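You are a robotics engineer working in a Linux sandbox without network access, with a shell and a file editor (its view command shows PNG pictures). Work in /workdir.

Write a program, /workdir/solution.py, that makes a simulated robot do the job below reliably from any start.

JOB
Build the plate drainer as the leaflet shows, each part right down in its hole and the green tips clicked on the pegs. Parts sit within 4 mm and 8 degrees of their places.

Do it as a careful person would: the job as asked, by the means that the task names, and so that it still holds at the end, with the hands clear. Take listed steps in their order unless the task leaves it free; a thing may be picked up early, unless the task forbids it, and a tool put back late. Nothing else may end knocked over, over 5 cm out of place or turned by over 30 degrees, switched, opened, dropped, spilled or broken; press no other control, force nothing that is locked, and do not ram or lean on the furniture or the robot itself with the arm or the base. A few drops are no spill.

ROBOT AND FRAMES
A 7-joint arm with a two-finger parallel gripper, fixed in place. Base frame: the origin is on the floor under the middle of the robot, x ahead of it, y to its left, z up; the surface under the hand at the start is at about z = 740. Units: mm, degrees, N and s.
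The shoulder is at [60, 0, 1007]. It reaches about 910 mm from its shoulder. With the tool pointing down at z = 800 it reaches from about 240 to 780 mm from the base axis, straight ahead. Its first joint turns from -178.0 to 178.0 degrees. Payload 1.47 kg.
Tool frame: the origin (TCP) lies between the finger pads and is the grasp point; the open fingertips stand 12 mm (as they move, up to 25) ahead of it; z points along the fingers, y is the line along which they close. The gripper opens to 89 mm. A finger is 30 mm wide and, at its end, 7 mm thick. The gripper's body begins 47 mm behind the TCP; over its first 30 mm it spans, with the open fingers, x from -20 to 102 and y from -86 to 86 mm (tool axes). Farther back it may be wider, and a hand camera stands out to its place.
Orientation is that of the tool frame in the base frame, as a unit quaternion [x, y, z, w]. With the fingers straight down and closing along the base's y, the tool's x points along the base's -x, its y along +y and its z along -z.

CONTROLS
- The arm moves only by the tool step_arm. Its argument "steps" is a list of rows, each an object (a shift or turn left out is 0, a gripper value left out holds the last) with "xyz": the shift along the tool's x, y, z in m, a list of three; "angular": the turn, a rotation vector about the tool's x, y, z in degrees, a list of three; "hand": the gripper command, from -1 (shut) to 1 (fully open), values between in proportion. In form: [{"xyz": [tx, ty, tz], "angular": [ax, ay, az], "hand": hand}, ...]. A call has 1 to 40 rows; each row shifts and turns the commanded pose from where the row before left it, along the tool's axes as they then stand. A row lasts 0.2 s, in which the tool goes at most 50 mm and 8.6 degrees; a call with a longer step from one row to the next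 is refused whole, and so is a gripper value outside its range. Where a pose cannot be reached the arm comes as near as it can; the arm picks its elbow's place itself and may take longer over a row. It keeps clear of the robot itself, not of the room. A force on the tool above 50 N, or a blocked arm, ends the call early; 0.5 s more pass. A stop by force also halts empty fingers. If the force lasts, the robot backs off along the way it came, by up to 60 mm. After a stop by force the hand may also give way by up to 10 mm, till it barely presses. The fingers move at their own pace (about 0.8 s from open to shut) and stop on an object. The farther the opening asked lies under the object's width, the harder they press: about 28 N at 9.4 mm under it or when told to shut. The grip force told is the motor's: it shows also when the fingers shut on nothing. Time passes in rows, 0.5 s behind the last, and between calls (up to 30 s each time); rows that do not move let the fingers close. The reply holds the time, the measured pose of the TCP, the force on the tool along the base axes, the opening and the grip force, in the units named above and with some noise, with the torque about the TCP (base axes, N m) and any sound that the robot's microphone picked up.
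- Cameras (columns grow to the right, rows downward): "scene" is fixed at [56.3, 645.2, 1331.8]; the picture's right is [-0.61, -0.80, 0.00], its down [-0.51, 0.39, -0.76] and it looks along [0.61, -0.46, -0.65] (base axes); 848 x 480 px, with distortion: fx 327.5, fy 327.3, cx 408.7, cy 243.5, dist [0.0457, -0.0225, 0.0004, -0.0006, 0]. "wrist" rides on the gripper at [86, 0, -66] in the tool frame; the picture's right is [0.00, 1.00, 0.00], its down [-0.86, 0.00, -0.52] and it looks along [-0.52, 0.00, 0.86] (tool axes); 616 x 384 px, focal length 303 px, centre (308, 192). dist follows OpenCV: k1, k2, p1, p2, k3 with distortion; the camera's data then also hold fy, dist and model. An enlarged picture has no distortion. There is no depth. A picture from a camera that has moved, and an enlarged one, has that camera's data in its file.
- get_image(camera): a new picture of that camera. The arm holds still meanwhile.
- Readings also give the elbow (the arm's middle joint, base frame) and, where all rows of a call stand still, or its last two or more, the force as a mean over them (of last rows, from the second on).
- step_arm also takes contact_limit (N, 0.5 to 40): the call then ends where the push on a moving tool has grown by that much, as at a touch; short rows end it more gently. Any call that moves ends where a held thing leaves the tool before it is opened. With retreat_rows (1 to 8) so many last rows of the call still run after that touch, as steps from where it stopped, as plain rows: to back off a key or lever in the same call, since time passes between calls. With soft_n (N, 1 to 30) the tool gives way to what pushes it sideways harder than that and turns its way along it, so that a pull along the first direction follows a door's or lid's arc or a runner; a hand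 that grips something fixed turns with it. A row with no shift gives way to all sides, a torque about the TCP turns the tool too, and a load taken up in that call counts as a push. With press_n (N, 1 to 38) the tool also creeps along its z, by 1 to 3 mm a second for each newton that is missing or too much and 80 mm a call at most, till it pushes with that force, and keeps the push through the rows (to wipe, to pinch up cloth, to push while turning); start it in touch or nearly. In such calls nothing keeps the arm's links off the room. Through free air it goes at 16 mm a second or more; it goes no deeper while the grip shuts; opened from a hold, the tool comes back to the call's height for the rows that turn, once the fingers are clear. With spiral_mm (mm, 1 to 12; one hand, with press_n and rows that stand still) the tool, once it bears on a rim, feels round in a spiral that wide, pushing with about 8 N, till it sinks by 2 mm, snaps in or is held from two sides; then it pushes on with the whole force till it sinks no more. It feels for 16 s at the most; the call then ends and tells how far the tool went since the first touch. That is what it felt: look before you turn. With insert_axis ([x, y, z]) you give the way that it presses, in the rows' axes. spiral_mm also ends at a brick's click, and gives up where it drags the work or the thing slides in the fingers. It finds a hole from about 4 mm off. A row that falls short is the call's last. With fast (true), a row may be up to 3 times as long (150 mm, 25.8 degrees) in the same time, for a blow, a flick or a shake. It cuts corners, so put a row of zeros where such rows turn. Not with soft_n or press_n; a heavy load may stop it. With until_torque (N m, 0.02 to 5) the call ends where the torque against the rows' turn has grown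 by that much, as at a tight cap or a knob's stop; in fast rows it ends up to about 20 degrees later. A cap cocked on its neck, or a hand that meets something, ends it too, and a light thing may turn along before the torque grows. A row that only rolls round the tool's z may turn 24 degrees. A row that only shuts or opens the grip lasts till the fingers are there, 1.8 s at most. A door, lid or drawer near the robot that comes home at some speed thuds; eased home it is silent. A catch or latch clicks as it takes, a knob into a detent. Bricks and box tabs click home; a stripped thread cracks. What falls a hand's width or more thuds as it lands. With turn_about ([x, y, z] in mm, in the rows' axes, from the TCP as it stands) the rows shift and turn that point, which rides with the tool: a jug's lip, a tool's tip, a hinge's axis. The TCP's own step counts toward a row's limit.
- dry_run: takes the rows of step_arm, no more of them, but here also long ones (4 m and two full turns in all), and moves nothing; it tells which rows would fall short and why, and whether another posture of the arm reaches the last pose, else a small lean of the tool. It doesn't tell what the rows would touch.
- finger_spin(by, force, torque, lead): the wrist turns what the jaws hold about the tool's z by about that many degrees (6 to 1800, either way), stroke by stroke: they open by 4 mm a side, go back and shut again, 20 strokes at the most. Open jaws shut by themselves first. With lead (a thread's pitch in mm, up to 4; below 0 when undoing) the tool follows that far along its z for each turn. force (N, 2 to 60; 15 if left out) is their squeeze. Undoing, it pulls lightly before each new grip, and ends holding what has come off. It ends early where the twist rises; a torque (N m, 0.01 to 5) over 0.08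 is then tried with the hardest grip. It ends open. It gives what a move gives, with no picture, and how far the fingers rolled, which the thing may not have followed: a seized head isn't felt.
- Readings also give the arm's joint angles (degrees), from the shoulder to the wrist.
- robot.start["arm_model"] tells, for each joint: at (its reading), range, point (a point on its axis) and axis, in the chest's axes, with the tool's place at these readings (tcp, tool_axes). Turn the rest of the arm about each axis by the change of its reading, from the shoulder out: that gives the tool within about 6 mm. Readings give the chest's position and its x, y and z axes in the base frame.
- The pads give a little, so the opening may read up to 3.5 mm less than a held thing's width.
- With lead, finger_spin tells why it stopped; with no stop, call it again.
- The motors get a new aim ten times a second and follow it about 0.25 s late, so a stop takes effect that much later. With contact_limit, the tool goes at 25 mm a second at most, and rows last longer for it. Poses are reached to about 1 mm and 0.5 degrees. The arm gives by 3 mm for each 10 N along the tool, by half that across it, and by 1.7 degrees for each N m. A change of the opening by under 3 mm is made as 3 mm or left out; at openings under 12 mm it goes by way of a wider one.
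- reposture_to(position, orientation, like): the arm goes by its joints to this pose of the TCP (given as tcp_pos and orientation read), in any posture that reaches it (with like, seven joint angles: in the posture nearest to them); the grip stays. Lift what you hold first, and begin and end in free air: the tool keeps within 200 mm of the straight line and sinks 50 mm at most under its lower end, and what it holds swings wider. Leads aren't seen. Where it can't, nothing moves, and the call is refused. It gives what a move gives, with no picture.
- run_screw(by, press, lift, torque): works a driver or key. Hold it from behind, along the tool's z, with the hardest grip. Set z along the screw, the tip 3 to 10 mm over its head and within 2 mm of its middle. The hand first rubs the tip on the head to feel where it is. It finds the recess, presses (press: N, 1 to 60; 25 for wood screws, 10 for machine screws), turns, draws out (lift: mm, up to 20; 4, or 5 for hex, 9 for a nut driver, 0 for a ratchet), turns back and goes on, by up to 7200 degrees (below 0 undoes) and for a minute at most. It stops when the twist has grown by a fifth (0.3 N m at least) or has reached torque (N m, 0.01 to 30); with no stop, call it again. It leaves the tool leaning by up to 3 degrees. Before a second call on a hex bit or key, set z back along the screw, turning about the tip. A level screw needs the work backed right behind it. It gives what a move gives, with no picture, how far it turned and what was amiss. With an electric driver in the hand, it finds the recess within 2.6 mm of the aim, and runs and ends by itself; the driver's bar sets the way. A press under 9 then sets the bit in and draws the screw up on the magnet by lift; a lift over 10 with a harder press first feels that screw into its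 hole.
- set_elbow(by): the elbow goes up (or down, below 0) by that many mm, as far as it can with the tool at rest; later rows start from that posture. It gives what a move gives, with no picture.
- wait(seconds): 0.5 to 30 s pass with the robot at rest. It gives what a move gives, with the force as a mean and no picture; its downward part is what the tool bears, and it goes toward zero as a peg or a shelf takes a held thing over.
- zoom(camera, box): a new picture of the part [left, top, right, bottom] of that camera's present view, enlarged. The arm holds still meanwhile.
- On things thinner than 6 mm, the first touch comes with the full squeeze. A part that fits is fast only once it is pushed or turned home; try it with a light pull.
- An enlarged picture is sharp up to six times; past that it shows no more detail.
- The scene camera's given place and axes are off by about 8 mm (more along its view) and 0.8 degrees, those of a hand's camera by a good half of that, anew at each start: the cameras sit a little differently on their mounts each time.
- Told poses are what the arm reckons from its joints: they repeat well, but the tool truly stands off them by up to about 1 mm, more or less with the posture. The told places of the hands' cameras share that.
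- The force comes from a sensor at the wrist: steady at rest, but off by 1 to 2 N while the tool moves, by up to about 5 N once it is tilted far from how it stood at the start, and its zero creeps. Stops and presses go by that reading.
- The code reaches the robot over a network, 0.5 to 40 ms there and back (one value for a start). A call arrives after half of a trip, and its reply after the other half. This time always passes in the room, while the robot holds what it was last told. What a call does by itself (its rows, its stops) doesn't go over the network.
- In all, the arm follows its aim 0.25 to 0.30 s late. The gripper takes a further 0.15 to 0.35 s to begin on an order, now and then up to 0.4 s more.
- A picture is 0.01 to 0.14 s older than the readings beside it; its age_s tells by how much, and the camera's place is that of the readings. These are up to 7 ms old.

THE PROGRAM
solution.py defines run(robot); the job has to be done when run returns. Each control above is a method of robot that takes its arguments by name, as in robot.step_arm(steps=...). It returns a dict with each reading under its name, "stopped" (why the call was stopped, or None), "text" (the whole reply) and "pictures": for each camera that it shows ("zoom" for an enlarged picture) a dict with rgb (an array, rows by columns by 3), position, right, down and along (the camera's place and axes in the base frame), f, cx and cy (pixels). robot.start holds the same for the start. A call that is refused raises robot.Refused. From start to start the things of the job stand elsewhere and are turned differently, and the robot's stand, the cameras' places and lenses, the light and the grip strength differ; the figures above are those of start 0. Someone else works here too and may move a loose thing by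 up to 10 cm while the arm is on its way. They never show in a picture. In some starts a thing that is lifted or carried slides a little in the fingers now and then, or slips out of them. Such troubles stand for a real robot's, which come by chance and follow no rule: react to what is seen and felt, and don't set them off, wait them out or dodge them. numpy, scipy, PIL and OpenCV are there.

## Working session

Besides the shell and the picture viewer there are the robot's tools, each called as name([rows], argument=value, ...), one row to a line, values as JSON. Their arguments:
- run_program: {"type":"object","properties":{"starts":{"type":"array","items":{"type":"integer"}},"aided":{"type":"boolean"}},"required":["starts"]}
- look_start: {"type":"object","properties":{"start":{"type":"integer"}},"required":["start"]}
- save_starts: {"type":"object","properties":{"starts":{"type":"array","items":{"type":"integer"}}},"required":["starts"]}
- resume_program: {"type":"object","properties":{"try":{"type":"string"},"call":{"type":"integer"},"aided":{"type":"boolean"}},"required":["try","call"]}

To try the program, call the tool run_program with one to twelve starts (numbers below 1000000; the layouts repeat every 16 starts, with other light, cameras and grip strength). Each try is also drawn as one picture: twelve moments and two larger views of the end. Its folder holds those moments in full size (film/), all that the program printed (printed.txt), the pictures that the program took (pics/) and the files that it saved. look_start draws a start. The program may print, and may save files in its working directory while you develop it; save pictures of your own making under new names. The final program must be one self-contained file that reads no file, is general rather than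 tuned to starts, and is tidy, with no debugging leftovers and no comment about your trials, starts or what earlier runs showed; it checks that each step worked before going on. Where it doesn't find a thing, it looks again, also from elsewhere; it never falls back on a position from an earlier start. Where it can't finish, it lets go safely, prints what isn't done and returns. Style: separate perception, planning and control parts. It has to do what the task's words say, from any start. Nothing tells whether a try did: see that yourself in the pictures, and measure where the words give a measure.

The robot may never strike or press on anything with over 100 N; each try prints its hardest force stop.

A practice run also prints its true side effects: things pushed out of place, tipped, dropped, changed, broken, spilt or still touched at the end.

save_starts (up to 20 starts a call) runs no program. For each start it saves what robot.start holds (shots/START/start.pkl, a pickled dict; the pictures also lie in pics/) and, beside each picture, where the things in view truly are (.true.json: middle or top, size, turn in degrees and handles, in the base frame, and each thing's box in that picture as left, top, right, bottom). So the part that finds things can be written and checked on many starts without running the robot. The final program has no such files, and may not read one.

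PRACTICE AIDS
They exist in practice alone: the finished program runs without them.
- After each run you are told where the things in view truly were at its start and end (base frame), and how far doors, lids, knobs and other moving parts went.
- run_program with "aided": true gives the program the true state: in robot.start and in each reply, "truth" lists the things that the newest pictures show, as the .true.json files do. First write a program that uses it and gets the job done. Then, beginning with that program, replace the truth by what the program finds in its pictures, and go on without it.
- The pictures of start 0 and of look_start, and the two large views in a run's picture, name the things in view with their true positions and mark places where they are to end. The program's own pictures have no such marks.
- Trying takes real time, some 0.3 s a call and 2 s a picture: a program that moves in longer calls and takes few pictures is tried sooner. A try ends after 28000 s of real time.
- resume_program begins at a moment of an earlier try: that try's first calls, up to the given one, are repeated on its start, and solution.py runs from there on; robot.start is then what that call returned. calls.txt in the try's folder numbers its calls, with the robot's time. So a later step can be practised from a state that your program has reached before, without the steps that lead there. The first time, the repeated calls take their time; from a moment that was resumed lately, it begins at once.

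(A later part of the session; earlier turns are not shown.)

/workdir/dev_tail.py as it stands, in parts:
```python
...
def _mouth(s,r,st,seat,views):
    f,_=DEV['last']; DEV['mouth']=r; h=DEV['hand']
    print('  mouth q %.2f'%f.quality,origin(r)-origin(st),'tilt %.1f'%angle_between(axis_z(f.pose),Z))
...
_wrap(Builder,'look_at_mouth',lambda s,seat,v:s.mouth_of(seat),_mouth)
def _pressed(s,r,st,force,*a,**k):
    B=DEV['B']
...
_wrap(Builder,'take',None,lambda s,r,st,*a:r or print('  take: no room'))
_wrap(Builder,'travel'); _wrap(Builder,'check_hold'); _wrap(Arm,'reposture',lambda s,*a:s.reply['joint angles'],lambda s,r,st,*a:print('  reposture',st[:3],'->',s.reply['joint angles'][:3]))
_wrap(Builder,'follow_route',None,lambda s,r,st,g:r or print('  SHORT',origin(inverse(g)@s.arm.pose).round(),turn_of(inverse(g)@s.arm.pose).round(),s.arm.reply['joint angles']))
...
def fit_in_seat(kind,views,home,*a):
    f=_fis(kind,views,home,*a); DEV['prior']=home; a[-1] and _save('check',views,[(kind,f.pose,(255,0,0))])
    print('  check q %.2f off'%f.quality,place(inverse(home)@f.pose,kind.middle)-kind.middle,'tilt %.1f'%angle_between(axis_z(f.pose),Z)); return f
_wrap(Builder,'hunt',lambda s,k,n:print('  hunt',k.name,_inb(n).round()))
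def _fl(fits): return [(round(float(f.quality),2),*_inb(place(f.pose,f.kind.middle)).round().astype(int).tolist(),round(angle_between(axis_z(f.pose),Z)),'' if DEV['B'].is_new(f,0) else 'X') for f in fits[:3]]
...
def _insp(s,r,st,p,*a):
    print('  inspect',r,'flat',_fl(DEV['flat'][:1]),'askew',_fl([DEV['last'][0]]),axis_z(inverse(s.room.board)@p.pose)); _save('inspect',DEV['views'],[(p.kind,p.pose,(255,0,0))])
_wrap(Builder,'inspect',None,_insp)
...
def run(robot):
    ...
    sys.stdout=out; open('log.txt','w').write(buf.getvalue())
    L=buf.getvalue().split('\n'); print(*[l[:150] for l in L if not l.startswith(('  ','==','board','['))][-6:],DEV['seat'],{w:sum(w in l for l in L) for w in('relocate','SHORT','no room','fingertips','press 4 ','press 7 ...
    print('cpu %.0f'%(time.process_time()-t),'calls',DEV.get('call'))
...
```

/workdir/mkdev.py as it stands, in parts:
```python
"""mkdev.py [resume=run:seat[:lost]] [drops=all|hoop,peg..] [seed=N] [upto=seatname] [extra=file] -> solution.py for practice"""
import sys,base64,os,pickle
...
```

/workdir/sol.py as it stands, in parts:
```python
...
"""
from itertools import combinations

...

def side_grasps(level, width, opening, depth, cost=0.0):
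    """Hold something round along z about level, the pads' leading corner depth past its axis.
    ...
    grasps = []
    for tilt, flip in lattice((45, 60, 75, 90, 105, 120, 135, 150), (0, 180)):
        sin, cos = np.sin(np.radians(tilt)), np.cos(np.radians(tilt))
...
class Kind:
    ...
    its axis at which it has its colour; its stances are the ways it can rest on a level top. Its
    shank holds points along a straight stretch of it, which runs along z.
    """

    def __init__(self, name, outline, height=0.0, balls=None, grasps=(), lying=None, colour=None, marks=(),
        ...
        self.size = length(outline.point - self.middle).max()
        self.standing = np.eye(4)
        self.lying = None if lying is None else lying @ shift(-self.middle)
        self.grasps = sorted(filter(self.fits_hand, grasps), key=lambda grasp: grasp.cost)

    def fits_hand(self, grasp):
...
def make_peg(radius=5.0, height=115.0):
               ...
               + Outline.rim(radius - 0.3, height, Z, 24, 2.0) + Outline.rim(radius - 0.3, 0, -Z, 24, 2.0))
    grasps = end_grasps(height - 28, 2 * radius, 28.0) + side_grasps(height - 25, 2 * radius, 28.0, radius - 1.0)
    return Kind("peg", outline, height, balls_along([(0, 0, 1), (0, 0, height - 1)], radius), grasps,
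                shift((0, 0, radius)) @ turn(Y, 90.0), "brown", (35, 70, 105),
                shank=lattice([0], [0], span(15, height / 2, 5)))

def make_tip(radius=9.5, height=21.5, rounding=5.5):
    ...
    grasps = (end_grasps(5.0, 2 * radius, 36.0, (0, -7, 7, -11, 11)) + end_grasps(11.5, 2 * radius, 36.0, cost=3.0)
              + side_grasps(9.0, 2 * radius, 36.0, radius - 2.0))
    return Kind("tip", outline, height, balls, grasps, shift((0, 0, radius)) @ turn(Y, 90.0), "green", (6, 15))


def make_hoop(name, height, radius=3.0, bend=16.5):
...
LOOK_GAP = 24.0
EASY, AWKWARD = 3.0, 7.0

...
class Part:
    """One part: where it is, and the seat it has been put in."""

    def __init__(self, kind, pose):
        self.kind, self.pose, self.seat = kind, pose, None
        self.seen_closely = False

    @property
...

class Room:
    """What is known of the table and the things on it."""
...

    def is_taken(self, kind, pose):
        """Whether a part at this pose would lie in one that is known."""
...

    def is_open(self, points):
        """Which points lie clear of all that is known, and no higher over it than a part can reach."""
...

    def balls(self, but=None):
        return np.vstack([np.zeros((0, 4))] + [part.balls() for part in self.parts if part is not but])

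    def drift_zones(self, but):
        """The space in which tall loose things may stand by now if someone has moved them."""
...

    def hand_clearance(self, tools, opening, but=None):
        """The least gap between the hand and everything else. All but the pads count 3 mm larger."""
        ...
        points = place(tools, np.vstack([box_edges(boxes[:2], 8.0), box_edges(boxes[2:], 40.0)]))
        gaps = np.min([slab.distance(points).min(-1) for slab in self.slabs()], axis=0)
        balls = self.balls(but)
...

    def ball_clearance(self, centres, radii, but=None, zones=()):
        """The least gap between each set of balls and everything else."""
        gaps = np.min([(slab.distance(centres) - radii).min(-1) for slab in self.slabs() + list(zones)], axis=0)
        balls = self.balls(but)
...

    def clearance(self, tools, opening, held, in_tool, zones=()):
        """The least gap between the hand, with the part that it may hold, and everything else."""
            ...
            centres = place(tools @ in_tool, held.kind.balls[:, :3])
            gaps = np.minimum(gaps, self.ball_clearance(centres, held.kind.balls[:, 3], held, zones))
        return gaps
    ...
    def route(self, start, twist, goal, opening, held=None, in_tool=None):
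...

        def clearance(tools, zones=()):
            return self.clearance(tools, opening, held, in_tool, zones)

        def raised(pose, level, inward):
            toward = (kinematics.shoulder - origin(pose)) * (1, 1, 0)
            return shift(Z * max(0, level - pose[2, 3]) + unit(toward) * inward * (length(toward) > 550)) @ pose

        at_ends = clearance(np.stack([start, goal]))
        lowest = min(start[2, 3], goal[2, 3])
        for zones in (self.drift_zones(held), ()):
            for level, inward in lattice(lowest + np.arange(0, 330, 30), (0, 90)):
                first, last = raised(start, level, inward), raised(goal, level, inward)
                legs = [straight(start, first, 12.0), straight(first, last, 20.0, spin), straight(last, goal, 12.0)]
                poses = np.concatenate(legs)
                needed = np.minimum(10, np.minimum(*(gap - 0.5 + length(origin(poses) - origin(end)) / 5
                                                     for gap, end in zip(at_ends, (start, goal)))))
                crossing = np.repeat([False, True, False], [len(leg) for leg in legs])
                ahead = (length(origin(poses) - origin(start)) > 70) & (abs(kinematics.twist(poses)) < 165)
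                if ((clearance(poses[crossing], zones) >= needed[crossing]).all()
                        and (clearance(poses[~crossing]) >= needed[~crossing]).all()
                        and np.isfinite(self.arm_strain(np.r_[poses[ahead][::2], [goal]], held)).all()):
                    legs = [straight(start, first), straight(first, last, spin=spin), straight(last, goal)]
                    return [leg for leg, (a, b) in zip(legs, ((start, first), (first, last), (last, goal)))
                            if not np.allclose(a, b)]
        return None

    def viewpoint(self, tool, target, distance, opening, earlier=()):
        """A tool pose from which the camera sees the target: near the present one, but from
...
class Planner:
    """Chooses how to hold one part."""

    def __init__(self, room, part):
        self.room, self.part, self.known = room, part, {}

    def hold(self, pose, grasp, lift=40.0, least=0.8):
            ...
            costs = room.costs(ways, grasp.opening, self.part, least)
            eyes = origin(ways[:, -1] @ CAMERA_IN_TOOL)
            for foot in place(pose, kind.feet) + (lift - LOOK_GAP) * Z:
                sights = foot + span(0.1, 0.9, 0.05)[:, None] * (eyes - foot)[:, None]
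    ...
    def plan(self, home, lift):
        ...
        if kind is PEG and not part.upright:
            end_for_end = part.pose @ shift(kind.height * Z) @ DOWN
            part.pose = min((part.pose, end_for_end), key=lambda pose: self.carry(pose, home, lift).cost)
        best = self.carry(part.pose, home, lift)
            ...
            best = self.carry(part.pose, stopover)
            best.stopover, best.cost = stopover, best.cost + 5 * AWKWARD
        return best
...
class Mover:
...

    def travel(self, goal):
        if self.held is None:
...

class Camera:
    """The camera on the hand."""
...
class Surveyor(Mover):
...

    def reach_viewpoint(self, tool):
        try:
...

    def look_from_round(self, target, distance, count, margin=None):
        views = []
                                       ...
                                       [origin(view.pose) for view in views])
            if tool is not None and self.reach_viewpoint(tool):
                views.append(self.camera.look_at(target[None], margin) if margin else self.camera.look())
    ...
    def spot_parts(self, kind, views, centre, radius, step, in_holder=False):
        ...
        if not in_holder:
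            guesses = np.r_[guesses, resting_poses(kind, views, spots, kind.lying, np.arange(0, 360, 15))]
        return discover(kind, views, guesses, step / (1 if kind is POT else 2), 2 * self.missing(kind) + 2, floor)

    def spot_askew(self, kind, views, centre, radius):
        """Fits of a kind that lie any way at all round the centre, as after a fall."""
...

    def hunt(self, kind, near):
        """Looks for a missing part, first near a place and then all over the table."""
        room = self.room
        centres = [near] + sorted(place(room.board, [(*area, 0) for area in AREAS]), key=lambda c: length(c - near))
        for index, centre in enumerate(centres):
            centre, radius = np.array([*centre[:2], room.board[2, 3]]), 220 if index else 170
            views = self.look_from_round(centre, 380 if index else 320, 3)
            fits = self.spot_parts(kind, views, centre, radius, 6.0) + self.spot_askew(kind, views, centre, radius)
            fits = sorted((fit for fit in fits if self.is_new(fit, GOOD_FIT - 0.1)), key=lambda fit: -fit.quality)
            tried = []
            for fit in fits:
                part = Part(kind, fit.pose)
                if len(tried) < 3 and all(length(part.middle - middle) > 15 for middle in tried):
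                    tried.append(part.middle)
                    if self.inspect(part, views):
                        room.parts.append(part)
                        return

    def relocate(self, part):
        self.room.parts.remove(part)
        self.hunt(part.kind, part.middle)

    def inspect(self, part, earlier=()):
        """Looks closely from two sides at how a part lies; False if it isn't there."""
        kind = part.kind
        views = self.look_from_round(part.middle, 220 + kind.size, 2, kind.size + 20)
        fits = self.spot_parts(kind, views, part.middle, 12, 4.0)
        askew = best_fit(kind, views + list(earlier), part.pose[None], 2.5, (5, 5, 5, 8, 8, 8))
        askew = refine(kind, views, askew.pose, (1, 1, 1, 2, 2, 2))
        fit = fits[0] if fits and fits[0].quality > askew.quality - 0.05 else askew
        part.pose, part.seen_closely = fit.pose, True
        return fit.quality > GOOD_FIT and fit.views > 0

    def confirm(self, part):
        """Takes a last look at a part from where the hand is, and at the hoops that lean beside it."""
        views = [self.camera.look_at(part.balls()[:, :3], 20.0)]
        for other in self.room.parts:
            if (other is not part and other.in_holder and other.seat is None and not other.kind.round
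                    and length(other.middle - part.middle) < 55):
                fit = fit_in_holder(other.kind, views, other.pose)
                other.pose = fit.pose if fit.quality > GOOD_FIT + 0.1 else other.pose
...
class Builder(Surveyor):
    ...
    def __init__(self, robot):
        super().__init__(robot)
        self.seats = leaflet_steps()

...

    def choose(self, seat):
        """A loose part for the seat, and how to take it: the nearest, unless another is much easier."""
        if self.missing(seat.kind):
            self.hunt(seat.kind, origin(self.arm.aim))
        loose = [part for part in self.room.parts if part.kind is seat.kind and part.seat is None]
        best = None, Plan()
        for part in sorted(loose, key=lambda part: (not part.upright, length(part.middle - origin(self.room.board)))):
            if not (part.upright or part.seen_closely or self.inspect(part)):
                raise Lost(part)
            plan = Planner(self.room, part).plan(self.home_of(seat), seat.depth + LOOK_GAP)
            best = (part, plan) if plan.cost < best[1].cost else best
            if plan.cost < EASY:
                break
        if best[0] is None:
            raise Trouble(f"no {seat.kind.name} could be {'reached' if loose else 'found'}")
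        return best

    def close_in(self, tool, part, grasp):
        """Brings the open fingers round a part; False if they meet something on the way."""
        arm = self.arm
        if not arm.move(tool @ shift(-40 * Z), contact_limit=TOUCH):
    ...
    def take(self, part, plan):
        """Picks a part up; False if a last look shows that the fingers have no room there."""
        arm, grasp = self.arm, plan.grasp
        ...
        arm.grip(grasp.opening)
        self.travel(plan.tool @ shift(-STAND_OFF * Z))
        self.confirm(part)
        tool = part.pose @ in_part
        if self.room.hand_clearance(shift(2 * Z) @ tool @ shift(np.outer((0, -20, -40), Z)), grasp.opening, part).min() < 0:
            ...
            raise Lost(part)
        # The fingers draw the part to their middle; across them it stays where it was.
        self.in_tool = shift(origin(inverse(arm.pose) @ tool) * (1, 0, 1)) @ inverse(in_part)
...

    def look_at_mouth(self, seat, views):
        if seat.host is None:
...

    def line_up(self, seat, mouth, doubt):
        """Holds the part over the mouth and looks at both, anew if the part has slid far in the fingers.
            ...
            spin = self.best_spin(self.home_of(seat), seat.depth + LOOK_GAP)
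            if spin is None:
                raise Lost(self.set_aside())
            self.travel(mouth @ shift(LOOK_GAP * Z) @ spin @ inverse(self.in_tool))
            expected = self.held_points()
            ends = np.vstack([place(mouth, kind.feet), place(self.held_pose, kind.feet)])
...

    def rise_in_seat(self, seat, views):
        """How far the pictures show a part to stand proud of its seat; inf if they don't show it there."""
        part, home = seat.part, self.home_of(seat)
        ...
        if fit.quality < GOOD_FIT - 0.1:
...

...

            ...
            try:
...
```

```bash
cd /workdir && cat > t26.py <<'E'
from dv import *
for f in sorted(glob.glob('runs/020_start5/o*_hunt.pkl')+glob.glob('runs/020_start5/o*_hoop*_seat.pkl')+glob.glob('runs/020_start5/o*_peg*_seat.pkl'))[:22]:
    d=load(f); B=d['board']
    fit=find_board_again(d['vs'],B); e=inverse(B)@fit.pose
    print(f[9:-4],'q %.2f'%(fit.quality),origin(e).round(1),turn_of(e)[2].round(2))
E
python3 t26.py; W=150 ./lg.sh 020_start5 "peg 4" "tip 1" | grep -v "flat\|press" | head -30
```

```text
start5/o002_peg1_seat q 0.87 [0.3 0.  0.1] 0.03
start5/o005_peg2_hunt q 0.89 [ 0.  -0.4  0.1] -0.05
start5/o008_peg2_seat q 0.92 [-0.  -0.2  0.1] 0.02
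start5/o011_peg3_seat q 0.86 [-0.5 -0.3  0. ] -0.04
start5/o014_peg4_hunt q 0.89 [-0.1 -0.1  0. ] -0.01
start5/o018_peg4_seat q 0.72 [0.1 2.  0. ] 0.06
start5/o021_tip1_hunt q 0.88 [-0.2 -0.3  0. ] -0.01
start5/o027_tip2_hunt q 0.88 [-0.  -0.2  0. ] -0.01
start5/o039_tip4_hunt q 0.84 [-0.1 -0.2  0. ] -0.02
start5/o042_tip4_hunt q 0.84 [0.8 6.7 0.1] 1.21
start5/o045_hoop1_seat q 0.86 [0.1 6.5 0. ] 1.19
start5/o046_hoop1_seat q 0.84 [0.2 6.8 0. ] 1.21
start5/o047_hoop1_seat q 0.83 [0.3 7.  0. ] 1.13
start5/o048_hoop1_seat q 0.85 [0.4 6.6 0. ] 1.21
start5/o049_hoop1_seat q 0.84 [0.2 6.7 0. ] 1.18
start5/o051_hoop2_hunt q 0.85 [0.6 7.  0.1] 1.23
start5/o054_hoop2_seat q 0.79 [ 0.5  7.1 -0. ] 1.25
start5/o055_hoop2_seat q 0.80 [0.3 7.4 0. ] 1.23
start5/o056_hoop2_seat q 0.79 [0.4 7.5 0. ] 1.24
start5/o057_hoop2_seat q 0.80 [0.3 7.5 0. ] 1.24
start5/o058_hoop2_seat q 0.81 [0.4 7.4 0. ] 1.24
== peg 4 t 201.8 # 115
 plan 3.1 lean 53 twist -6 grasp 7 stop None cpu 1.0
 confirm q 0.60 moved [-3.73 -3.46 0.08] tilt 90.0
 ! take Lost('the peg was lost')
 hunt peg [ 41. -179. 2.]
 -> peg [ 29. -82. 2.] 87 missing 0
 plan 3.6 lean 27 twist 59 grasp 7 stop None cpu 1.3
 confirm q 0.62 moved [ 0.66 1.61 -0.04] tilt 87.0
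 inhand q 0.95 foot [ 4.52 -1.61 -4.62] rot [ 0.31 2.67 -0.53] w 9.7
 mouth q 0.73 [-0.07 1.44 0.25] tilt 0.0
 check q 0.92 off [ 0.7 2.33 -0.04] tilt 2.2
 check q 0.97 off [1.51 3.74 2.72] tilt 4.0
== tip 1 t 282.3 # 162
```

```bash
cd /workdir && W=170 ./lg.sh 020_start5 "tip 4" "hoop 1" | grep -v "check q" | head -30; python3 mont.py tmp/m.png 3 0.4 runs/020_start5/o036_tip4_seat0.jpg runs/020_start5/o04[01]_tip4_*0.jpg
```

```text
== tip 4 t 443.4 # 267
 plan 0.2 lean 1 twist -60 grasp 0 stop None cpu 0.3
 confirm q 0.99 moved [-0.05 -0.14 -0.12] tilt 0.8
 inhand q 0.84 foot [-1.18 0.74 0.29] rot [-0.21 -2.11 0. ] w 16.5
 mouth q 0.20 [ 0.14 2.41 -0.15] tilt 5.0
 press 7 #281 from [[-0.1, 1.4, 2.6]] to [[1.7, 1.2, -7.5]] F [-0.3, 0.4, 8.3] dt 2.1
 press 14 #282 from [[1.7, 1.2, -7.5]] to [[3.5, 1.6, -7.7]] F [-0.7, 0.3, 13.7] dt 2.2
 press 17 #283 from [[3.5, 1.6, -7.7]] to [[4.1, 1.3, -7.7]] F [-0.4, 0.7, 15.9] dt 2.1
 press 20 #284 from [[4.1, 1.3, -7.7]] to [[5.5, 1.6, -7.9]] F [-0.3, 0.9, 20.4] dt 2.2
 #288 479.6 ['heard: thud'] [522.2, 34.9, 898.4] [0.0, 0.4, 0.3] 35.6
 hunt tip [ 72. -110. 102.]
 flat [(0.67, 73, -107, 11, 1, ''), (0.3, 131, -274, -17, 90, 'X')] askew []
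 inspect True flat [(0.87, 73, -107, 11, 0, '')] askew [(0.9, 73, -107, 11, 0, '')] [0. 0. 1.]
 -> tip [ 73. -107. 11.] 0 missing 0
 plan 5.1 lean 30 twist -58 grasp 38 stop None cpu 1.2
 confirm q 0.73 moved [-0.02 0.26 0.22] tilt 0.2
 ! take Lost('the tip was lost')
 hunt tip [ 65. -102. 28.]
 SHORT [-21. -1. 176.] [ -2. -29. -4.] [-1.1, 23.4, -5.3, 110.1, 25.1, 68.9, 35.3]
 SHORT [ 33. -0. 257.] [ 15. -26. 58.] [-1.1, 23.4, -5.3, 110.1, 25.1, 68.9, 35.3]
 reposture [-2.9, 13.0, -5.9] -> [4.2, -9.4, -0.2]
 flat [(0.9, 53, -98, 9, 90, '')] askew []
 inspect True flat [(0.95, 53, -98, 10, 89, '')] askew [(0.95, 53, -98, 10, 89, '')] [-1. 0.04 0.02]
 -> tip [ 53. -98. 10.] 89 missing 0
 no plan
FAILED tip 4 no tip could be reached
== hoop 1 t 532.1 # 323
```

View /workdir/tmp/m.png

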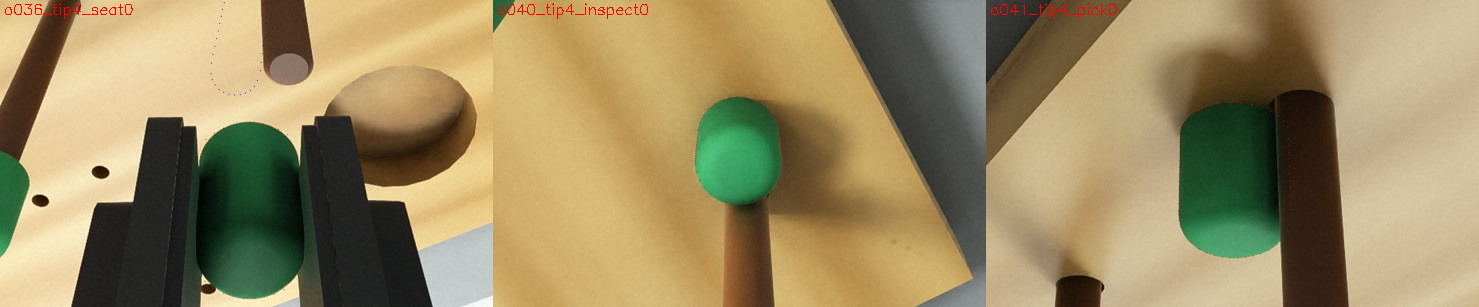

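```bash
cd /workdir && grep -A12 "== insert" runs/01[678]_*/log.txt | grep "mouth q" | sed 's/runs.//; s/.log.txt-//' | cut -c1-80; python3 mont.py tmp/m.png 3 0.4 $(ls runs/018_start{1,2,4}/o*_insert_seat0.jpg) $(ls runs/018_start{1,2,4}/o*_pot_seat0.jpg)
```

```text
016_start0  mouth q 0.48 [ 0.04 -1.05 -0.01] tilt 0.2
016_start10  mouth q 0.07 [-0.27  0.54  0.  ] tilt 0.2
016_start8  mouth q 0.44 [ 0.88  0.26 -0.03] tilt 0.5
016_start8  mouth q 0.41 [-0.37 -0.44 -0.01] tilt 0.3
016_start8  mouth q 0.45 [-0.15  0.32  0.02] tilt 0.5
017_start11  mouth q 0.45 [-0.74 -0.47  0.02] tilt 0.5
017_start12  mouth q 0.49 [ 0.05  0.94 -0.02] tilt 0.4
017_start13  mouth q 0.51 [ 0.14  0.68 -0.01] tilt 0.5
018_start1  mouth q 0.49 [-0.22 -0.51  0.02] tilt 0.4
018_start2  mouth q 0.51 [-0.02 -0.21  0.02] tilt 0.3
018_start30  mouth q 0.54 [-0.01 -0.26 -0.03] tilt 0.1
018_start4  mouth q 0.43 [-0.46  0.42 -0.  ] tilt 0.3
018_start5  mouth q 0.47 [-0.05  0.24 -0.  ] tilt 0.3
```

View /workdir/tmp/m.png

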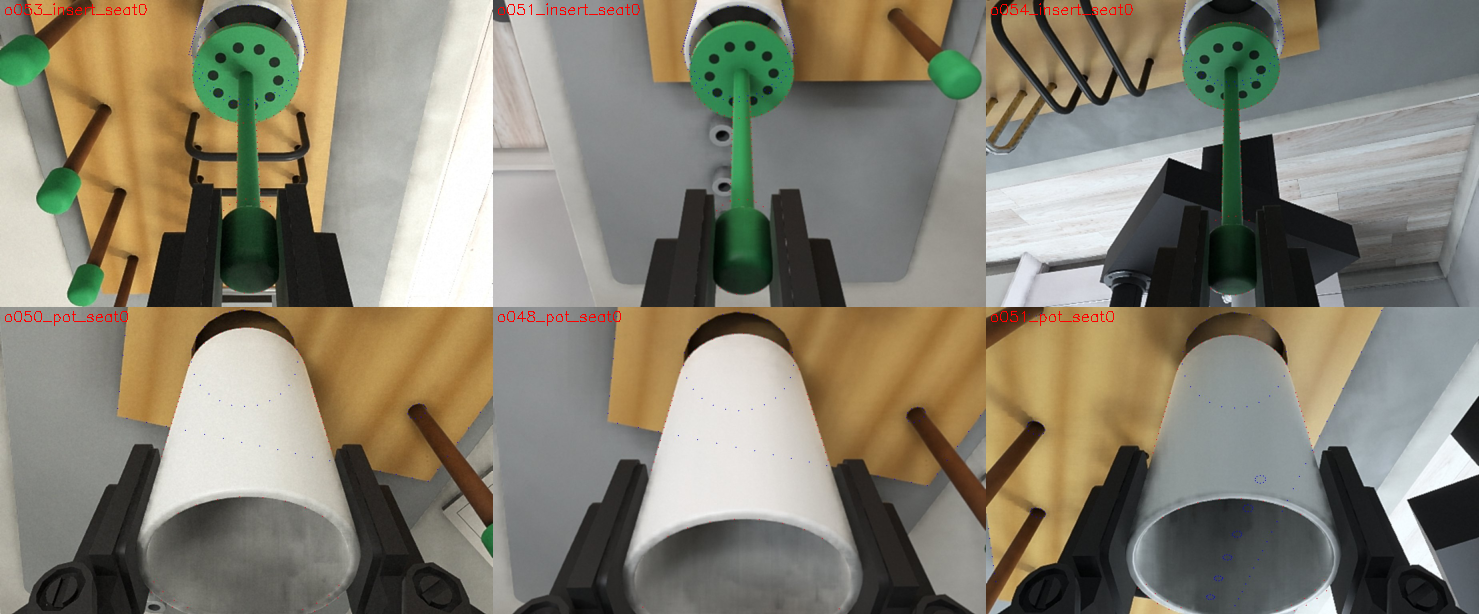

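```bash
cd /workdir && python3 - <<'E'
from ed import *
# ---- kit
sub(K,'''def side_grasps(level, width, opening, depth, cost=0.0):''','''def side_grasps(level, width, opening, depth, cost=0.0, tilts=(45, 60, 75, 90, 105, 120, 135, 150)):''')
sub(K,'lattice((45, 60, 75, 90, 105, 120, 135, 150), (0, 180))','lattice(tilts, (0, 180))')
sub(K,'''        self.standing = np.eye(4)
        self.lying = None if lying is None else lying @ shift(-self.middle)
        self.grasps = sorted(filter(self.fits_hand, grasps), key=lambda grasp: grasp.cost)
''','''        self.standing, self.inverted = np.eye(4), shift(height * Z) @ DOWN
        self.lying = None if lying is None else lying @ shift(-self.middle)
        grasps = list(filter(self.fits_hand, grasps))
        grasps += [Grasp(grasp.pose, grasp.width, grasp.width + 6, grasp.cost + 4, grasp.point, grasp.rod)
                   for grasp in grasps]
        self.grasps = sorted(grasps, key=lambda grasp: grasp.cost)
''')
sub(K,'''    shank holds points along a straight stretch of it, which runs along z.
''','''    shank holds points along a straight stretch of it, which runs along z. For tight places, each
    grasp is also there with a narrow opening.
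''')
sub(K,'''    grasps = end_grasps(height - 28, 2 * radius, 28.0) + side_grasps(height - 25, 2 * radius, 28.0, radius - 1.0)
''','''    grasps = end_grasps(height - 28, 2 * radius, 28.0)
    for level, cost in ((height - 25, 0.0), (height / 2, 3.0), (height - 9, 5.0)):
        grasps += side_grasps(level, 2 * radius, 28.0, radius - 1.0, cost)
''')
sub(K,'''              + side_grasps(9.0, 2 * radius, 36.0, radius - 2.0))
''','''              + side_grasps(9.0, 2 * radius, 36.0, radius - 2.0))
    for level in (-5.0, 2.0, 16.0, 22.0):
        grasps += side_grasps(level, 2 * radius, 36.0, radius - 2.0, 4.0, tilts=[90])
''')
# ---- planning
between(P,'    def is_taken','    def is_open','''    def move_board(self, pose):
        """The board has been pushed, and with it all that is seated."""
        for part in self.parts:
            if part.seat:
                part.pose = pose @ inverse(self.board) @ part.pose
        self.board = self.supports[1].pose = pose

    def is_taken(self, kind, pose):
        """Whether a part at this pose would lie in a known one that it could be mistaken for."""
        balls = Part(kind, pose).balls()
        others = balls_of(part for part in self.parts if kind.colour in (None, part.kind.colour))
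        gaps = length(balls[:, None, :3] - others[:, :3]) - balls[:, 3:] - others[:, 3]
        return (gaps < -4).any() or (gaps < 3).any(1).mean() > 0.5

''')
between(P,'    def balls(self, but=None)','    def hand_clearance','''    def balls(self, but=None):
        return balls_of(part for part in self.parts if part is not but)

''')
sub(P,'class Room:','''def balls_of(parts):
    return np.vstack([np.zeros((0, 4))] + [part.balls() for part in parts])


class Room:''')
sub(P,'def ball_clearance(self, centres, radii, but=None, zones=()):','def ball_clearance(self, centres, radii, but=None):')
sub(P,' for slab in self.slabs() + list(zones)]',' for slab in self.slabs()]')
sub(P,'def clearance(self, tools, opening, held, in_tool, zones=()):','def clearance(self, tools, opening, held, in_tool):')
sub(P,'held.kind.balls[:, 3], held, zones))','held.kind.balls[:, 3], held))')
between(P,'        def clearance(tools, zones','    def viewpoint','''        def raised(pose, level, inward):
            toward = (kinematics.shoulder - origin(pose)) * (1, 1, 0)
            return shift(Z * max(0, level - pose[2, 3]) + unit(toward) * inward * (length(toward) > 550)) @ pose

        at_ends = self.clearance(np.stack([start, goal]), opening, held, in_tool)
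        levels = min(start[2, 3], goal[2, 3]) + np.arange(0, 330, 30)
        # Away from the two ends the gap has to widen: briskly, if there is such a way.
        for widening, level, inward in lattice((0.2, 0.02), levels, (0, 90)):
            first, last = raised(start, level, inward), raised(goal, level, inward)
            poses = np.concatenate([straight(start, first, 12.0), straight(first, last, 20.0, spin),
                                    straight(last, goal, 12.0)])
            ways = length(origin(poses) - origin(np.stack([start, goal]))[:, None])
            slack = 0.5 if widening > 0.1 else np.maximum(0.5, at_ends - 2)
            needed = np.minimum(12, ((at_ends - slack)[:, None] + widening * ways).min(0))
            ahead = (ways[0] > 70) & (abs(kinematics.twist(poses)) < 165)
            if ((self.clearance(poses, opening, held, in_tool) >= needed).all()
                    and np.isfinite(self.arm_strain(np.r_[poses[ahead][::2], [goal]], held)).all()):
                legs = [straight(start, first), straight(first, last, spin=spin), straight(last, goal)]
                return [leg for leg, (a, b) in zip(legs, ((start, first), (first, last), (last, goal)))
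                        if not np.allclose(a, b)]
        return None

''')
sub(P,'''    """Chooses how to hold one part."""

    def __init__(self, room, part):
        self.room, self.part, self.known = room, part, {}
''','''    """Chooses how to hold one part; it shuns the tool poses at which picking up has failed."""

    def __init__(self, room, part, failed=()):
        self.room, self.part, self.failed, self.known = room, part, failed, {}
''')
sub(P,'''            eyes = origin(ways[:, -1] @ CAMERA_IN_TOOL)
''','''            for tool in self.failed:
                miss = inverse(tool) @ tools
                costs += 3.0 * ((length(origin(miss)) < 12) & (length(turn_of(miss)) < 25))
            eyes = origin(ways[:, -1] @ CAMERA_IN_TOOL)
''')
sub(P,'end_for_end = part.pose @ shift(kind.height * Z) @ DOWN\n            part.pose = min((part.pose, end_for_end), key','ends = part.pose, part.pose @ kind.inverted\n            part.pose = min(ends, key')
sub(P,'''    @property
    def middle(self):''','''    @property
    def middle(self):''')
# ---- job
sub(J,'''            guesses = np.r_[guesses, resting_poses(kind, views, spots, kind.lying, np.arange(0, 360, 15))]
''','''            guesses = np.r_[guesses, resting_poses(kind, views, spots, kind.lying, np.arange(0, 360, 15))]
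        if kind in (TIP, POT):
            guesses = np.r_[guesses, resting_poses(kind, views, spots, kind.inverted, [0])]
''')
between(J,'    def hunt(','    def confirm','''    def hunt(self, kind, near):
        """Looks for a missing part, first near a place and then all over the table."""
        room = self.room
        centres = [near] + sorted(place(room.board, [(*area, 0) for area in AREAS]), key=lambda c: length(c - near))
        for index, centre in enumerate(centres):
            centre, radius = np.array([*centre[:2], room.board[2, 3]]), 220 if index else 170
            views = self.look_from_round(centre, 380 if index else 320, 3)
            fits = self.spot_parts(kind, views, centre, radius, 6.0) + self.spot_askew(kind, views, centre, radius)
            seen = {}
            for fit in sorted(fits, key=lambda fit: -fit.quality):
                part = Part(kind, fit.pose)
                if (self.is_new(fit, GOOD_FIT - 0.1) and len(seen) < 3 and max(seen.values(), default=0) < CLEAR_FIT
                        and all(length(part.middle - other.middle) > 15 for other in seen)):
                    seen[part] = self.inspect(part, views)
            if max(seen.values(), default=0) > GOOD_FIT:
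                room.parts.append(max(seen, key=seen.get))
                return

    def track_board(self, views):
        """Follows the board if the pictures show that it has been pushed; tells whether it has."""
        board = self.room.board
        fit, unmoved = find_board_again(views, board), refine(BOARD, views, board, (0.5, 0.5, 0.3, 0.01, 0.01, 0.1))
        pushed = fit.quality > max(GOOD_FIT, unmoved.quality + 0.1)
        if pushed:
            self.room.move_board(fit.pose)
        return pushed

    def relocate(self, part):
        self.room.parts.remove(part)
        self.track_board(self.look_from_round(origin(self.room.board), 400, 2))
        self.hunt(part.kind, part.middle)

    def inspect(self, part, earlier=()):
        """Looks closely from two sides at how a part lies; returns the quality of the fit."""
        kind = part.kind
        views = self.look_from_round(part.middle, 220 + kind.size, 2, kind.size + 20)
        fits = self.spot_parts(kind, views, part.middle, 12, 4.0)
        askew = best_fit(kind, views + list(earlier), part.pose[None], 2.5, (5, 5, 5, 8, 8, 8))
        askew = refine(kind, views, askew.pose, (1, 1, 1, 2, 2, 2))
        fit = fits[0] if fits and fits[0].quality > askew.quality - 0.05 else askew
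        part.pose, part.seen_closely = fit.pose, True
        return fit.quality if fit.views else 0.0

''')
sub(V,'GOOD_FIT = 0.55','GOOD_FIT, CLEAR_FIT = 0.55, 0.7')
sub(V,'0.01 if axis_z(pose)[2] > 0.9 else 5','0.01 if abs(axis_z(pose)[2]) > 0.9 and kind.round else 5')
E
grep -n "zones\|drift" src/*.py
```

```text
(no output)
```

```bash
cd /workdir && python3 - <<'E'
from ed import *
sub(P,'''    """One part: where it is, and the seat it has been put in."""

    def __init__(self, kind, pose):
        self.kind, self.pose, self.seat = kind, pose, None
        self.seen_closely = False
''','''    """One part: where it is, and the seat it has been put in. A stray has fallen or been moved."""

    def __init__(self, kind, pose, stray=False):
        self.kind, self.pose, self.seat = kind, pose, None
        self.stray, self.seen_closely = stray, False
''')
sub(J,'''                part = Part(kind, fit.pose)
                if (self.is_new''','''                part = Part(kind, fit.pose, stray=True)
                if (self.is_new''')
sub(P,'EASY, AWKWARD = 3.0, 7.0','EASY, AWKWARD, LAST_RESORT = 3.0, 7.0, 35.0')
sub(P,'best.cost + 5 * AWKWARD','best.cost + LAST_RESORT')
between(J,'    def reach_viewpoint','    def look_from_round','')
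for _ in range(2): sub(J,'self.reach_viewpoint(tool)','self.try_travel(tool)')
between(C,'    def travel(self','class Camera','''    def try_travel(self, goal):
        """Goes to the goal round all that is in the way; False if the arm finds no way."""
        if self.held is None:
            self.straighten(75)
        if self.follow_route(goal):
            return True
        self.straighten(0)
        return self.follow_route(goal)

    def travel(self, goal):
        if not self.try_travel(goal):
            raise Trouble("the hand finds no way to its goal")


''')
between(B,'    def choose','    def close_in','''    def choose(self, seat):
        """A loose part for the seat, and how to take it: a stray, as it may be in the way; else the nearest,
        unless another is much easier."""
        if self.missing(seat.kind):
            self.hunt(seat.kind, origin(self.arm.aim))
        loose = [part for part in self.room.parts if part.kind is seat.kind and part.seat is None]
        loose.sort(key=lambda part: (not part.stray, not part.upright, length(part.middle - origin(self.room.board))))
        best = None, Plan()
        for part in loose:
            if not (part.upright or part.seen_closely or self.inspect(part) > GOOD_FIT):
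                raise Lost(part)
            plan = Planner(self.room, part, self.failed_picks).plan(self.home_of(seat), seat.depth + LOOK_GAP)
            best = (part, plan) if plan.cost < best[1].cost else best
            if plan.cost < (LAST_RESORT if part.stray else EASY):
                break
        if best[0] is None:
            raise Trouble(f"no {seat.kind.name} could be {'reached' if loose else 'found'}")
        return best

''')
sub(B,'self.seats = leaflet_steps()','self.seats, self.failed_picks = leaflet_steps(), []')
sub(B,'''        """Picks a part up; False if a last look shows that the fingers have no room there."""''','''        """Picks a part up; False if the hand can't get there, or a last look shows that it has no room."""''')
sub(B,'''        self.travel(plan.tool @ shift(-STAND_OFF * Z))
        self.confirm(part)
''','''        self.failed_picks.append(plan.tool)
        if not self.try_travel(plan.tool @ shift(-STAND_OFF * Z)):
            return False
        self.confirm(part)
''')
sub(B,'''        # The fingers draw the part''','''        self.failed_picks.pop()
        # The fingers draw the part''')
between(B,'    def look_at_mouth','    def line_up','''    def fit_seated(self, seat, views, rise):
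        """Fits the part in a seat, which may stand proud by up to rise."""
        home = self.home_of(seat)
        pivot = shift(origin(seat.host.part.pose) - origin(home)) @ home if seat.host else home
        return fit_in_seat(seat.kind, views, home, pivot, None if seat.kind is TIP else self.mouth_of(seat)[2, 3], rise)

    def fit_bearer(self, seat, views):
        """Fits what a seat is on: the board or another part."""
        if seat.host:
            return self.fit_seated(seat.host, views, 0)
        return refine(BOARD, views, self.room.board, (2, 2, 0.7, 0.01, 0.01, 0.1), self.mouth_of(seat))

    def look_at_mouth(self, seat, views):
        fit = self.fit_bearer(seat, views)
        if fit.quality < CLEAR_FIT and self.track_board([self.camera.look()]):
            fit = self.fit_bearer(seat, views)
        if fit.quality < POOR_FIT:
            return self.mouth_of(seat)
        if seat.host:
            seat.host.part.pose = fit.pose
        return shift(place(fit.pose, seat.mouth)) @ turn(Z, heading(fit.pose[:3, 0]))

''')
sub(V,'GOOD_FIT, CLEAR_FIT = 0.55, 0.7','POOR_FIT, FAIR_FIT, GOOD_FIT, CLEAR_FIT = 0.3, 0.45, 0.55, 0.7')
import re
for f in (J,B):
    s=open(f).read(); open(f,'w').write(s.replace('GOOD_FIT - 0.1','FAIR_FIT'))
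sub(B,'''            if spin is None:
                raise Lost(self.set_aside())
            self.travel(mouth @ shift(LOOK_GAP * Z) @ spin @ inverse(self.in_tool))
''','''            if spin is None or not self.try_travel(mouth @ shift(LOOK_GAP * Z) @ spin @ inverse(self.in_tool)):
                raise Lost(self.set_aside())
''')
between(B,'    def rise_in_seat','    def check_seat','''    def rise_in_seat(self, seat, views):
        """How far the pictures show a part to stand proud of its seat; inf if they don't show it there."""
        down, free = (self.fit_seated(seat, views, rise) for rise in (0, 20))
        fit = down if down.quality > free.quality - 0.03 else free
        if fit.quality < FAIR_FIT:
            return np.inf
        seat.part.pose = fit.pose
        return fit.pose[2, 3] - self.home_of(seat)[2, 3]

''')
between(B,'    def fill',None,'''    def fill(self, seat):
        self.failed_picks = []
        for _ in range(10):
            lost = None
            try:
                if self.try_seat(seat):
                    return
            except Lost as trouble:
                lost = trouble.part
            if seat.part:
                seat.part.seat, seat.part = None, None
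            if lost:
                self.relocate(lost)
        raise Trouble(f"{seat.name} could not be put in")

    def build(self):
        self.survey()
        while self.to_do:
            self.fill(self.to_do[0])
            del self.to_do[0]

    def withdraw(self):
        """Sets down what is still held, if need be right where the hand is, and lifts the hand clear."""
        if self.held:
            with suppress(Trouble):
                self.set_aside()
        if self.held:
            self.arm.move(shift((self.room.table_level - self.arm.aim[2, 3]) * Z) @ self.arm.aim, contact_limit=TOUCH)
            self.let_go()
        self.arm.move(shift(100 * Z) @ self.arm.aim)


def run(robot):
    builder = Builder(robot)
    try:
        builder.build()
        print("The plate drainer is built.")
    except (Trouble, robot.Refused) as trouble:
        print(f"Stopped: {trouble}. Not done: {', '.join(seat.name for seat in builder.to_do)}.")
    builder.withdraw()
''')
sub(B,'self.seats, self.failed_picks','self.to_do, self.failed_picks')
sub(G,'from itertools import','from contextlib import suppress\nfrom itertools import')
# dev
sub(D,"_wrap(Builder,'travel'); ","_wrap(Builder,'try_travel',None,lambda s,r,st,g:r or print('  NOWAY',_inb(origin(g)).round())); _wrap(Builder,'track_board',lambda s,v:s.room.board,lambda s,r,st,v:r and print('  BOARD moved',origin(inverse(st)@s.room.board),turn_of(inverse(st)@s.room.board)[2])); ")
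sub(D,"    f,_=DEV['last']; DEV['mouth']=r;","    f=DEV['bearer']; DEV['mouth']=r;")
sub(D,"def _pressed(","_wrap(Builder,'fit_bearer',lambda s,*a:DEV.update(quiet=1),lambda s,r,*a:DEV.update(bearer=r,quiet=0))\ndef _pressed(")
sub(D,"    f=_fis(kind,views,home,*a); DEV","    f=_fis(kind,views,home,*a)\n    if DEV.get('quiet'): return f\n    DEV")
sub(D,"print('  inspect',r,","print('  inspect %.2f'%r,")
sub(D,"'FAILED','left the')","'FAILED','left the','NOWAY','BOARD')")
s=open('mkdev.py').read().replace('s.seats','s.to_do'); open('mkdev.py','w').write(s)
E
./build.sh; python3 -c "
import time;t=time.time()
from sol import *
print(time.time()-t,{k.name:len(k.grasps) for k in KIT})"; cat > t27.py <<'E'
from dv import *
R={}
for run in sorted(glob.glob('runs/01[678]_*')+glob.glob('runs/020_*')):
    for f in sorted(glob.glob(run+'/o*_tip*_seat.pkl')+glob.glob(run+'/o*_insert_seat.pkl')):
        d=load(f); n,p=d['items'][1]; k=KN[n]; B=d['board']
        seats=[s for s in leaflet_steps() if s.kind is k]; s=min(seats,key=lambda s:length(place(B,s.mouth)-origin(p)))
        home=shift(place(B,s.mouth)-s.depth*Z)@turn(Z,heading(B[:3,0]))
        fit=fit_in_seat(k,d['vs'],home,home,B[2,3],0); dd=place(fit.pose,k.height*Z)-place(p,k.height*Z)
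        R.setdefault(n,[]).append((fit.quality,length(dd[:2]),dd[2],length((place(fit.pose,k.height*Z)-origin(home))[:2])))
        if length(dd)>.7: print(f[5:],round(fit.quality,2),dd)
for k,v in R.items(): print(k,len(v),np.percentile(v,[2,10,50,90,98],axis=0).T.round(2).tolist())
E
python3 t27.py
```

```text
0.6541626453399658 {'peg': 100, 'insert': 64, 'pot': 62, 'tip': 108, 'tall hoop': 308, 'low hoop': 312}
016_start0/o024_tip4_seat.pkl 0.85 [ 0.31 -1.02 -0.24]
016_start10/o014_tip1_seat.pkl 0.41 [ 4.81 -5.35 -0.16]
016_start10/o055_insert_seat.pkl 0.0 [-1.49 -9.64 -0.57]
016_start8/o054_insert_seat.pkl 0.31 [-4.59 -2.65 -0.04]
016_start8/o055_insert_seat.pkl 0.35 [-2.88 -2.94  0.01]
016_start8/o056_insert_seat.pkl 0.35 [-2.94 -3.89 -0.03]
016_start8/o057_insert_seat.pkl 0.35 [-3.39 -4.14 -0.07]
016_start8/o058_insert_seat.pkl 0.36 [-3.3  -4.52 -0.07]
017_start11/o018_tip2_seat.pkl 0.52 [ 4.56 -4.41 -0.12]
017_start11/o021_tip3_seat.pkl 0.44 [ 5.82 -5.12 -0.19]
017_start11/o053_insert_seat.pkl 0.31 [-3.87 -2.43 -0.09]
017_start12/o020_tip2_seat.pkl 0.49 [-0.35  6.79 -0.16]
017_start12/o055_insert_seat.pkl 0.3 [ 2.62  6.78 -0.22]
017_start13/o019_tip2_seat.pkl 0.55 [-1.9   6.34 -0.18]
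017_start13/o022_tip3_seat.pkl 0.69 [-0.19  4.   -0.04]
017_start13/o055_insert_seat.pkl 0.33 [ 0.44  5.81 -0.16]
017_start14/o018_tip1_seat.pkl 0.72 [-5.3   1.24 -0.23]
017_start14/o020_tip1_seat.pkl 0.6 [-4.2   0.82 -0.41]
017_start14/o021_tip1_seat.pkl 0.51 [-6.49  1.37 -0.62]
017_start14/o022_tip1_seat.pkl 0.3 [ 6.55 -1.55  0.18]
018_start3/o014_tip1_seat.pkl 0.42 [ 4.96 -5.3  -0.18]
018_start30/o052_insert_seat.pkl 0.27 [-7.87  0.53 -0.26]
018_start5/o051_insert_seat.pkl 0.25 [-7.1   3.84 -0.33]
018_start6/o053_insert_seat.pkl 0.29 [-6.67 -3.18 -0.29]
020_start12/o028_tip2_seat.pkl 0.57 [-0.33  6.29 -0.07]
020_start14/o042_tip3_seat.pkl 0.95 [ 2.62 -2.5   0.08]
020_start2/o031_tip3_seat.pkl 0.97 [  4.46 -11.41   0.58]
020_start2/o055_tip3_seat.pkl 0.88 [ 0.74 -0.47 -0.22]
020_start5/o036_tip4_seat.pkl 0.97 [-5.17 -9.79 -2.43]
peg 81 [[0.42, 0.57, 0.95, 0.97, 0.98], [0.0, 0.01, 0.04, 6.62, 9.08], [-0.56, -0.18, -0.01, 0.0, 0.12], [0.35, 0.52, 1.29, 7.14, 11.02]]
pot 16 [[0.08, 0.26, 0.34, 0.48, 0.5], [0.0, 0.01, 5.32, 7.98, 9.25], [-0.5, -0.31, -0.07, -0.0, 0.01], [0.5, 0.66, 4.25, 8.52, 9.56]]
```

```bash
cd /workdir && python3 - <<'E'
from ed import *
sub(V,'''    return best_fit(kind, views, guesses, 1.5, spread, floor, pivot, home, (3.0, 2.0, 1.2, 0.8))
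''','''    searched = best_fit(kind, views, guesses, 1.5, spread, floor, pivot, home)
    direct = refine(kind, views, home, spread, pivot, floor=floor, reaches=(4.0, 3.0, 2.0, 1.2, 0.8))
    return searched if searched.quality > direct.quality + 0.02 else direct
''')
E
./build.sh; python3 t27.py; cat t16.py | head -30
```

```text
016_start0/o024_tip4_seat.pkl 0.85 [ 0.31 -1.02 -0.24]
017_start14/o018_tip1_seat.pkl 0.72 [-5.31  1.23 -0.23]
017_start14/o020_tip1_seat.pkl 0.6 [-4.14  0.81 -0.4 ]
017_start14/o021_tip1_seat.pkl 0.51 [-6.5   1.37 -0.62]
017_start14/o022_tip1_seat.pkl 0.45 [13.27  6.53  0.35]
020_start14/o042_tip3_seat.pkl 0.95 [ 2.63 -2.5   0.08]
020_start2/o031_tip3_seat.pkl 0.97 [  4.46 -11.41   0.58]
020_start2/o055_tip3_seat.pkl 0.88 [ 0.74 -0.47 -0.22]
020_start5/o036_tip4_seat.pkl 0.97 [-5.17 -9.79 -2.43]
peg 81 [[0.56, 0.87, 0.96, 0.97, 0.98], [0.0, 0.01, 0.03, 0.87, 11.55], [-0.56, -0.07, -0.01, 0.0, 0.19], [0.26, 0.46, 1.12, 2.32, 11.0]]
pot 16 [[0.12, 0.4, 0.46, 0.52, 0.54], [0.0, 0.0, 0.01, 0.04, 0.22], [-0.02, -0.01, 0.0, 0.03, 0.04], [0.07, 0.28, 0.74, 1.41, 1.55]]
from dv import *
import collections
res=collections.defaultdict(list)
for f in sorted(glob.glob('runs/016_start10/*_check.pkl')+glob.glob('runs/017_start1[123]/*_check.pkl')):
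    d=load(f); kind=KN[d['items'][0][0]]; home=d['prior']
    if kind in (TIP,INSERT): continue
    floor=d['board'][2,3]
    row=[]
    for off in ((0,0,0),(0,0,6),(0,0,18),(0,4,18.5)):
        h=home@shift(-np.array(off,float))
        down,free=(fit_in_seat(kind,d['vs'],h,h,floor,r) for r in (0,20))
        row+= [down.quality,free.quality,free.pose[2,3]-h[2,3]]
    res[kind.name,len(d['vs'])].append(row)
for k,v in res.items():
    v=np.array(v); print(k,len(v)); print(np.percentile(v,[0,50,100],axis=0))
```

```bash
cd /workdir && python3 t16.py; cat > t28.py <<'E'
from dv import *
# re-run saved hunts
for f in sorted(sum([glob.glob(a) for a in sys.argv[1:]],[])):
    d=load(f); run=f.split('/')[1]; R,cam,seats,st=state(run); centre,radius,parts,kn=d['prior']; kind=KN[kn]
    R.parts=[Part(KN[n],p) for n,p in parts]; R.board=d['board']
    S=Surveyor.__new__(Surveyor); S.room=R; t=time.time()
    fl=lambda fits:[(round(float(x.quality),2),*place(inverse(R.board)@x.pose,kind.middle).round().astype(int).tolist(),round(angle_between(axis_z(x.pose),Z))) for x in fits if S.is_new(x,.3)][:3]
    print(f[9:-9],fl(S.spot_parts(kind,d['vs'],centre,radius,6.0)),fl(S.spot_askew(kind,d['vs'],centre,radius)),'%.0fs'%(time.time()-t))
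E
python3 t28.py 'runs/020_*/o*_peg*_hunt.pkl'
```

```text
('peg', 1) 16
[[ 0.93  0.93 -2.09  0.85  0.93  3.59  0.79  0.92 14.84  0.71  0.88 15.83]
 [ 0.96  0.96 -0.39  0.9   0.96  5.25  0.83  0.96 16.43  0.77  0.93 17.1 ]
 [ 0.98  0.98  0.36  0.92  0.98  6.    0.86  0.97 17.24  0.85  0.95 18.61]]
('tall hoop', 1) 16
[[ 0.79  0.76 -3.96  0.66  0.79  0.9   0.45  0.78 11.82  0.25  0.55  6.29]
 [ 0.83  0.82 -0.56  0.76  0.83  5.43  0.61  0.82 16.68  0.57  0.72 14.63]
 [ 0.88  0.88  1.17  0.81  0.88  7.1   0.64  0.88 18.78  0.66  0.84 18.46]]
('low hoop', 1) 12
[[ 0.82  0.87 -2.79  0.78  0.87  2.87  0.34  0.87 12.83  0.46  0.76  9.85]
 [ 0.87  0.89 -1.67  0.82  0.89  4.19  0.68  0.89 15.91  0.64  0.8  13.65]
 [ 0.9   0.92 -0.69  0.87  0.92  5.21  0.77  0.92 17.04  0.75  0.87 16.86]]
('pot', 1) 4
[[ 0.86  0.88 -0.73  0.56  0.88  5.26  0.41  0.88 17.23  0.4   0.79 16.94]
 [ 0.89  0.9   0.03  0.57  0.9   6.01  0.46  0.9  17.98  0.49  0.8  18.93]
 [ 0.91  0.92  0.56  0.61  0.92  6.54  0.54  0.92 18.5   0.54  0.85 19.72]]
start12/o002_peg1 [(0.69, -8, -159, 5, 90), (0.63, -7, -156, 5, 91), (0.46, 2, -134, 5, 89)] [(0.69, -8, -159, 5, 90), (0.69, -8, -159, 5, 90), (0.65, -7, -157, 4, 90)] 2s
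start12/o010_peg2 [(0.37, 112, 44, 6, 88), (0.33, 159, 29, -21, 88)] [(0.83, -8, -160, 4, 90), (0.83, -8, -160, 4, 90), (0.72, -6, -154, 4, 90)] 1s
start12/o016_peg3 [(0.68, -29, -178, 4, 84), (0.53, -17, -154, 6, 95), (0.39, -36, -183, -20, 91)] [(0.75, -31, -181, 4, 82), (0.75, -31, -181, 4, 98), (0.75, -31, -181, 4, 82)] 1s
start14/o002_peg1 [(0.68, -52, -160, 4, 90), (0.61, -54, -167, 4, 90), (0.57, -50, -149, 4, 90)] [(0.68, -52, -160, 4, 90), (0.68, -52, -160, 4, 90), (0.68, -52, -160, 4, 90)] 2s
start14/o008_peg2 [(0.7, -52, -160, 5, 91), (0.63, -52, -156, 5, 89), (0.46, -12, -208, -20, 91)] [(0.71, -52, -160, 6, 89), (0.7, -52, -160, 6, 89), (0.64, -51, -156, 6, 89)] 2s
start14/o015_peg3 [(0.62, -67, -214, -21, 90), (0.58, -73, -220, -21, 89), (0.55, -62, -210, -21, 91)] [(0.63, -67, -214, -21, 90), (0.62, -67, -214, -21, 90)] 1s
start14/o018_peg3 [(0.56, -15, -207, -20, 90), (0.52, -20, -224, -20, 90), (0.46, -12, -192, -20, 89)] [(0.83, -9, -211, -6, 105), (0.75, -12, -217, -8, 106), (0.75, -7, -206, -5, 75)] 1s
start14/o024_peg4 [(0.67, -67, -214, -21, 91), (0.62, -75, -223, -21, 89), (0.57, -61, -209, -21, 91)] [(0.68, -67, -214, -20, 91), (0.67, -67, -214, -20, 89), (0.65, -71, -218, -20, 89)] 1s
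start2/o007_peg2 [(0.59, 75, 41, 5, 90), (0.5, 72, 33, 5, 90), (0.44, 79, 57, 5, 90)] [(0.59, 75, 41, 5, 90), (0.59, 75, 41, 5, 90), (0.58, 75, 41, 5, 90)] 1s
start2/o013_peg3 [(0.7, -11, -286, -21, 90), (0.56, -19, -304, -21, 90), (0.55, -5, -272, -21, 90)] [(0.7, -11, -286, -21, 90), (0.7, -11, -286, -21, 90), (0.7, -11, -286, -21, 90)] 1s
start5/o005_peg2 [(0.63, 36, -84, 5, 90), (0.52, 29, -96, 5, 90), (0.51, 43, -71, 4, 89)] [(0.63, 36, -84, 5, 90), (0.63, 36, -84, 5, 90), (0.57, 35, -86, 5, 92)] 1s
start5/o014_peg4 [(0.66, 25, -77, 5, 90), (0.66, 25, -77, 5, 90), (0.52, 33, -62, 5, 91)] [(0.66, 25, -77, 5, 90), (0.56, 22, -83, 4, 89), (0.53, 31, -67, 5, 91)] 1s
```

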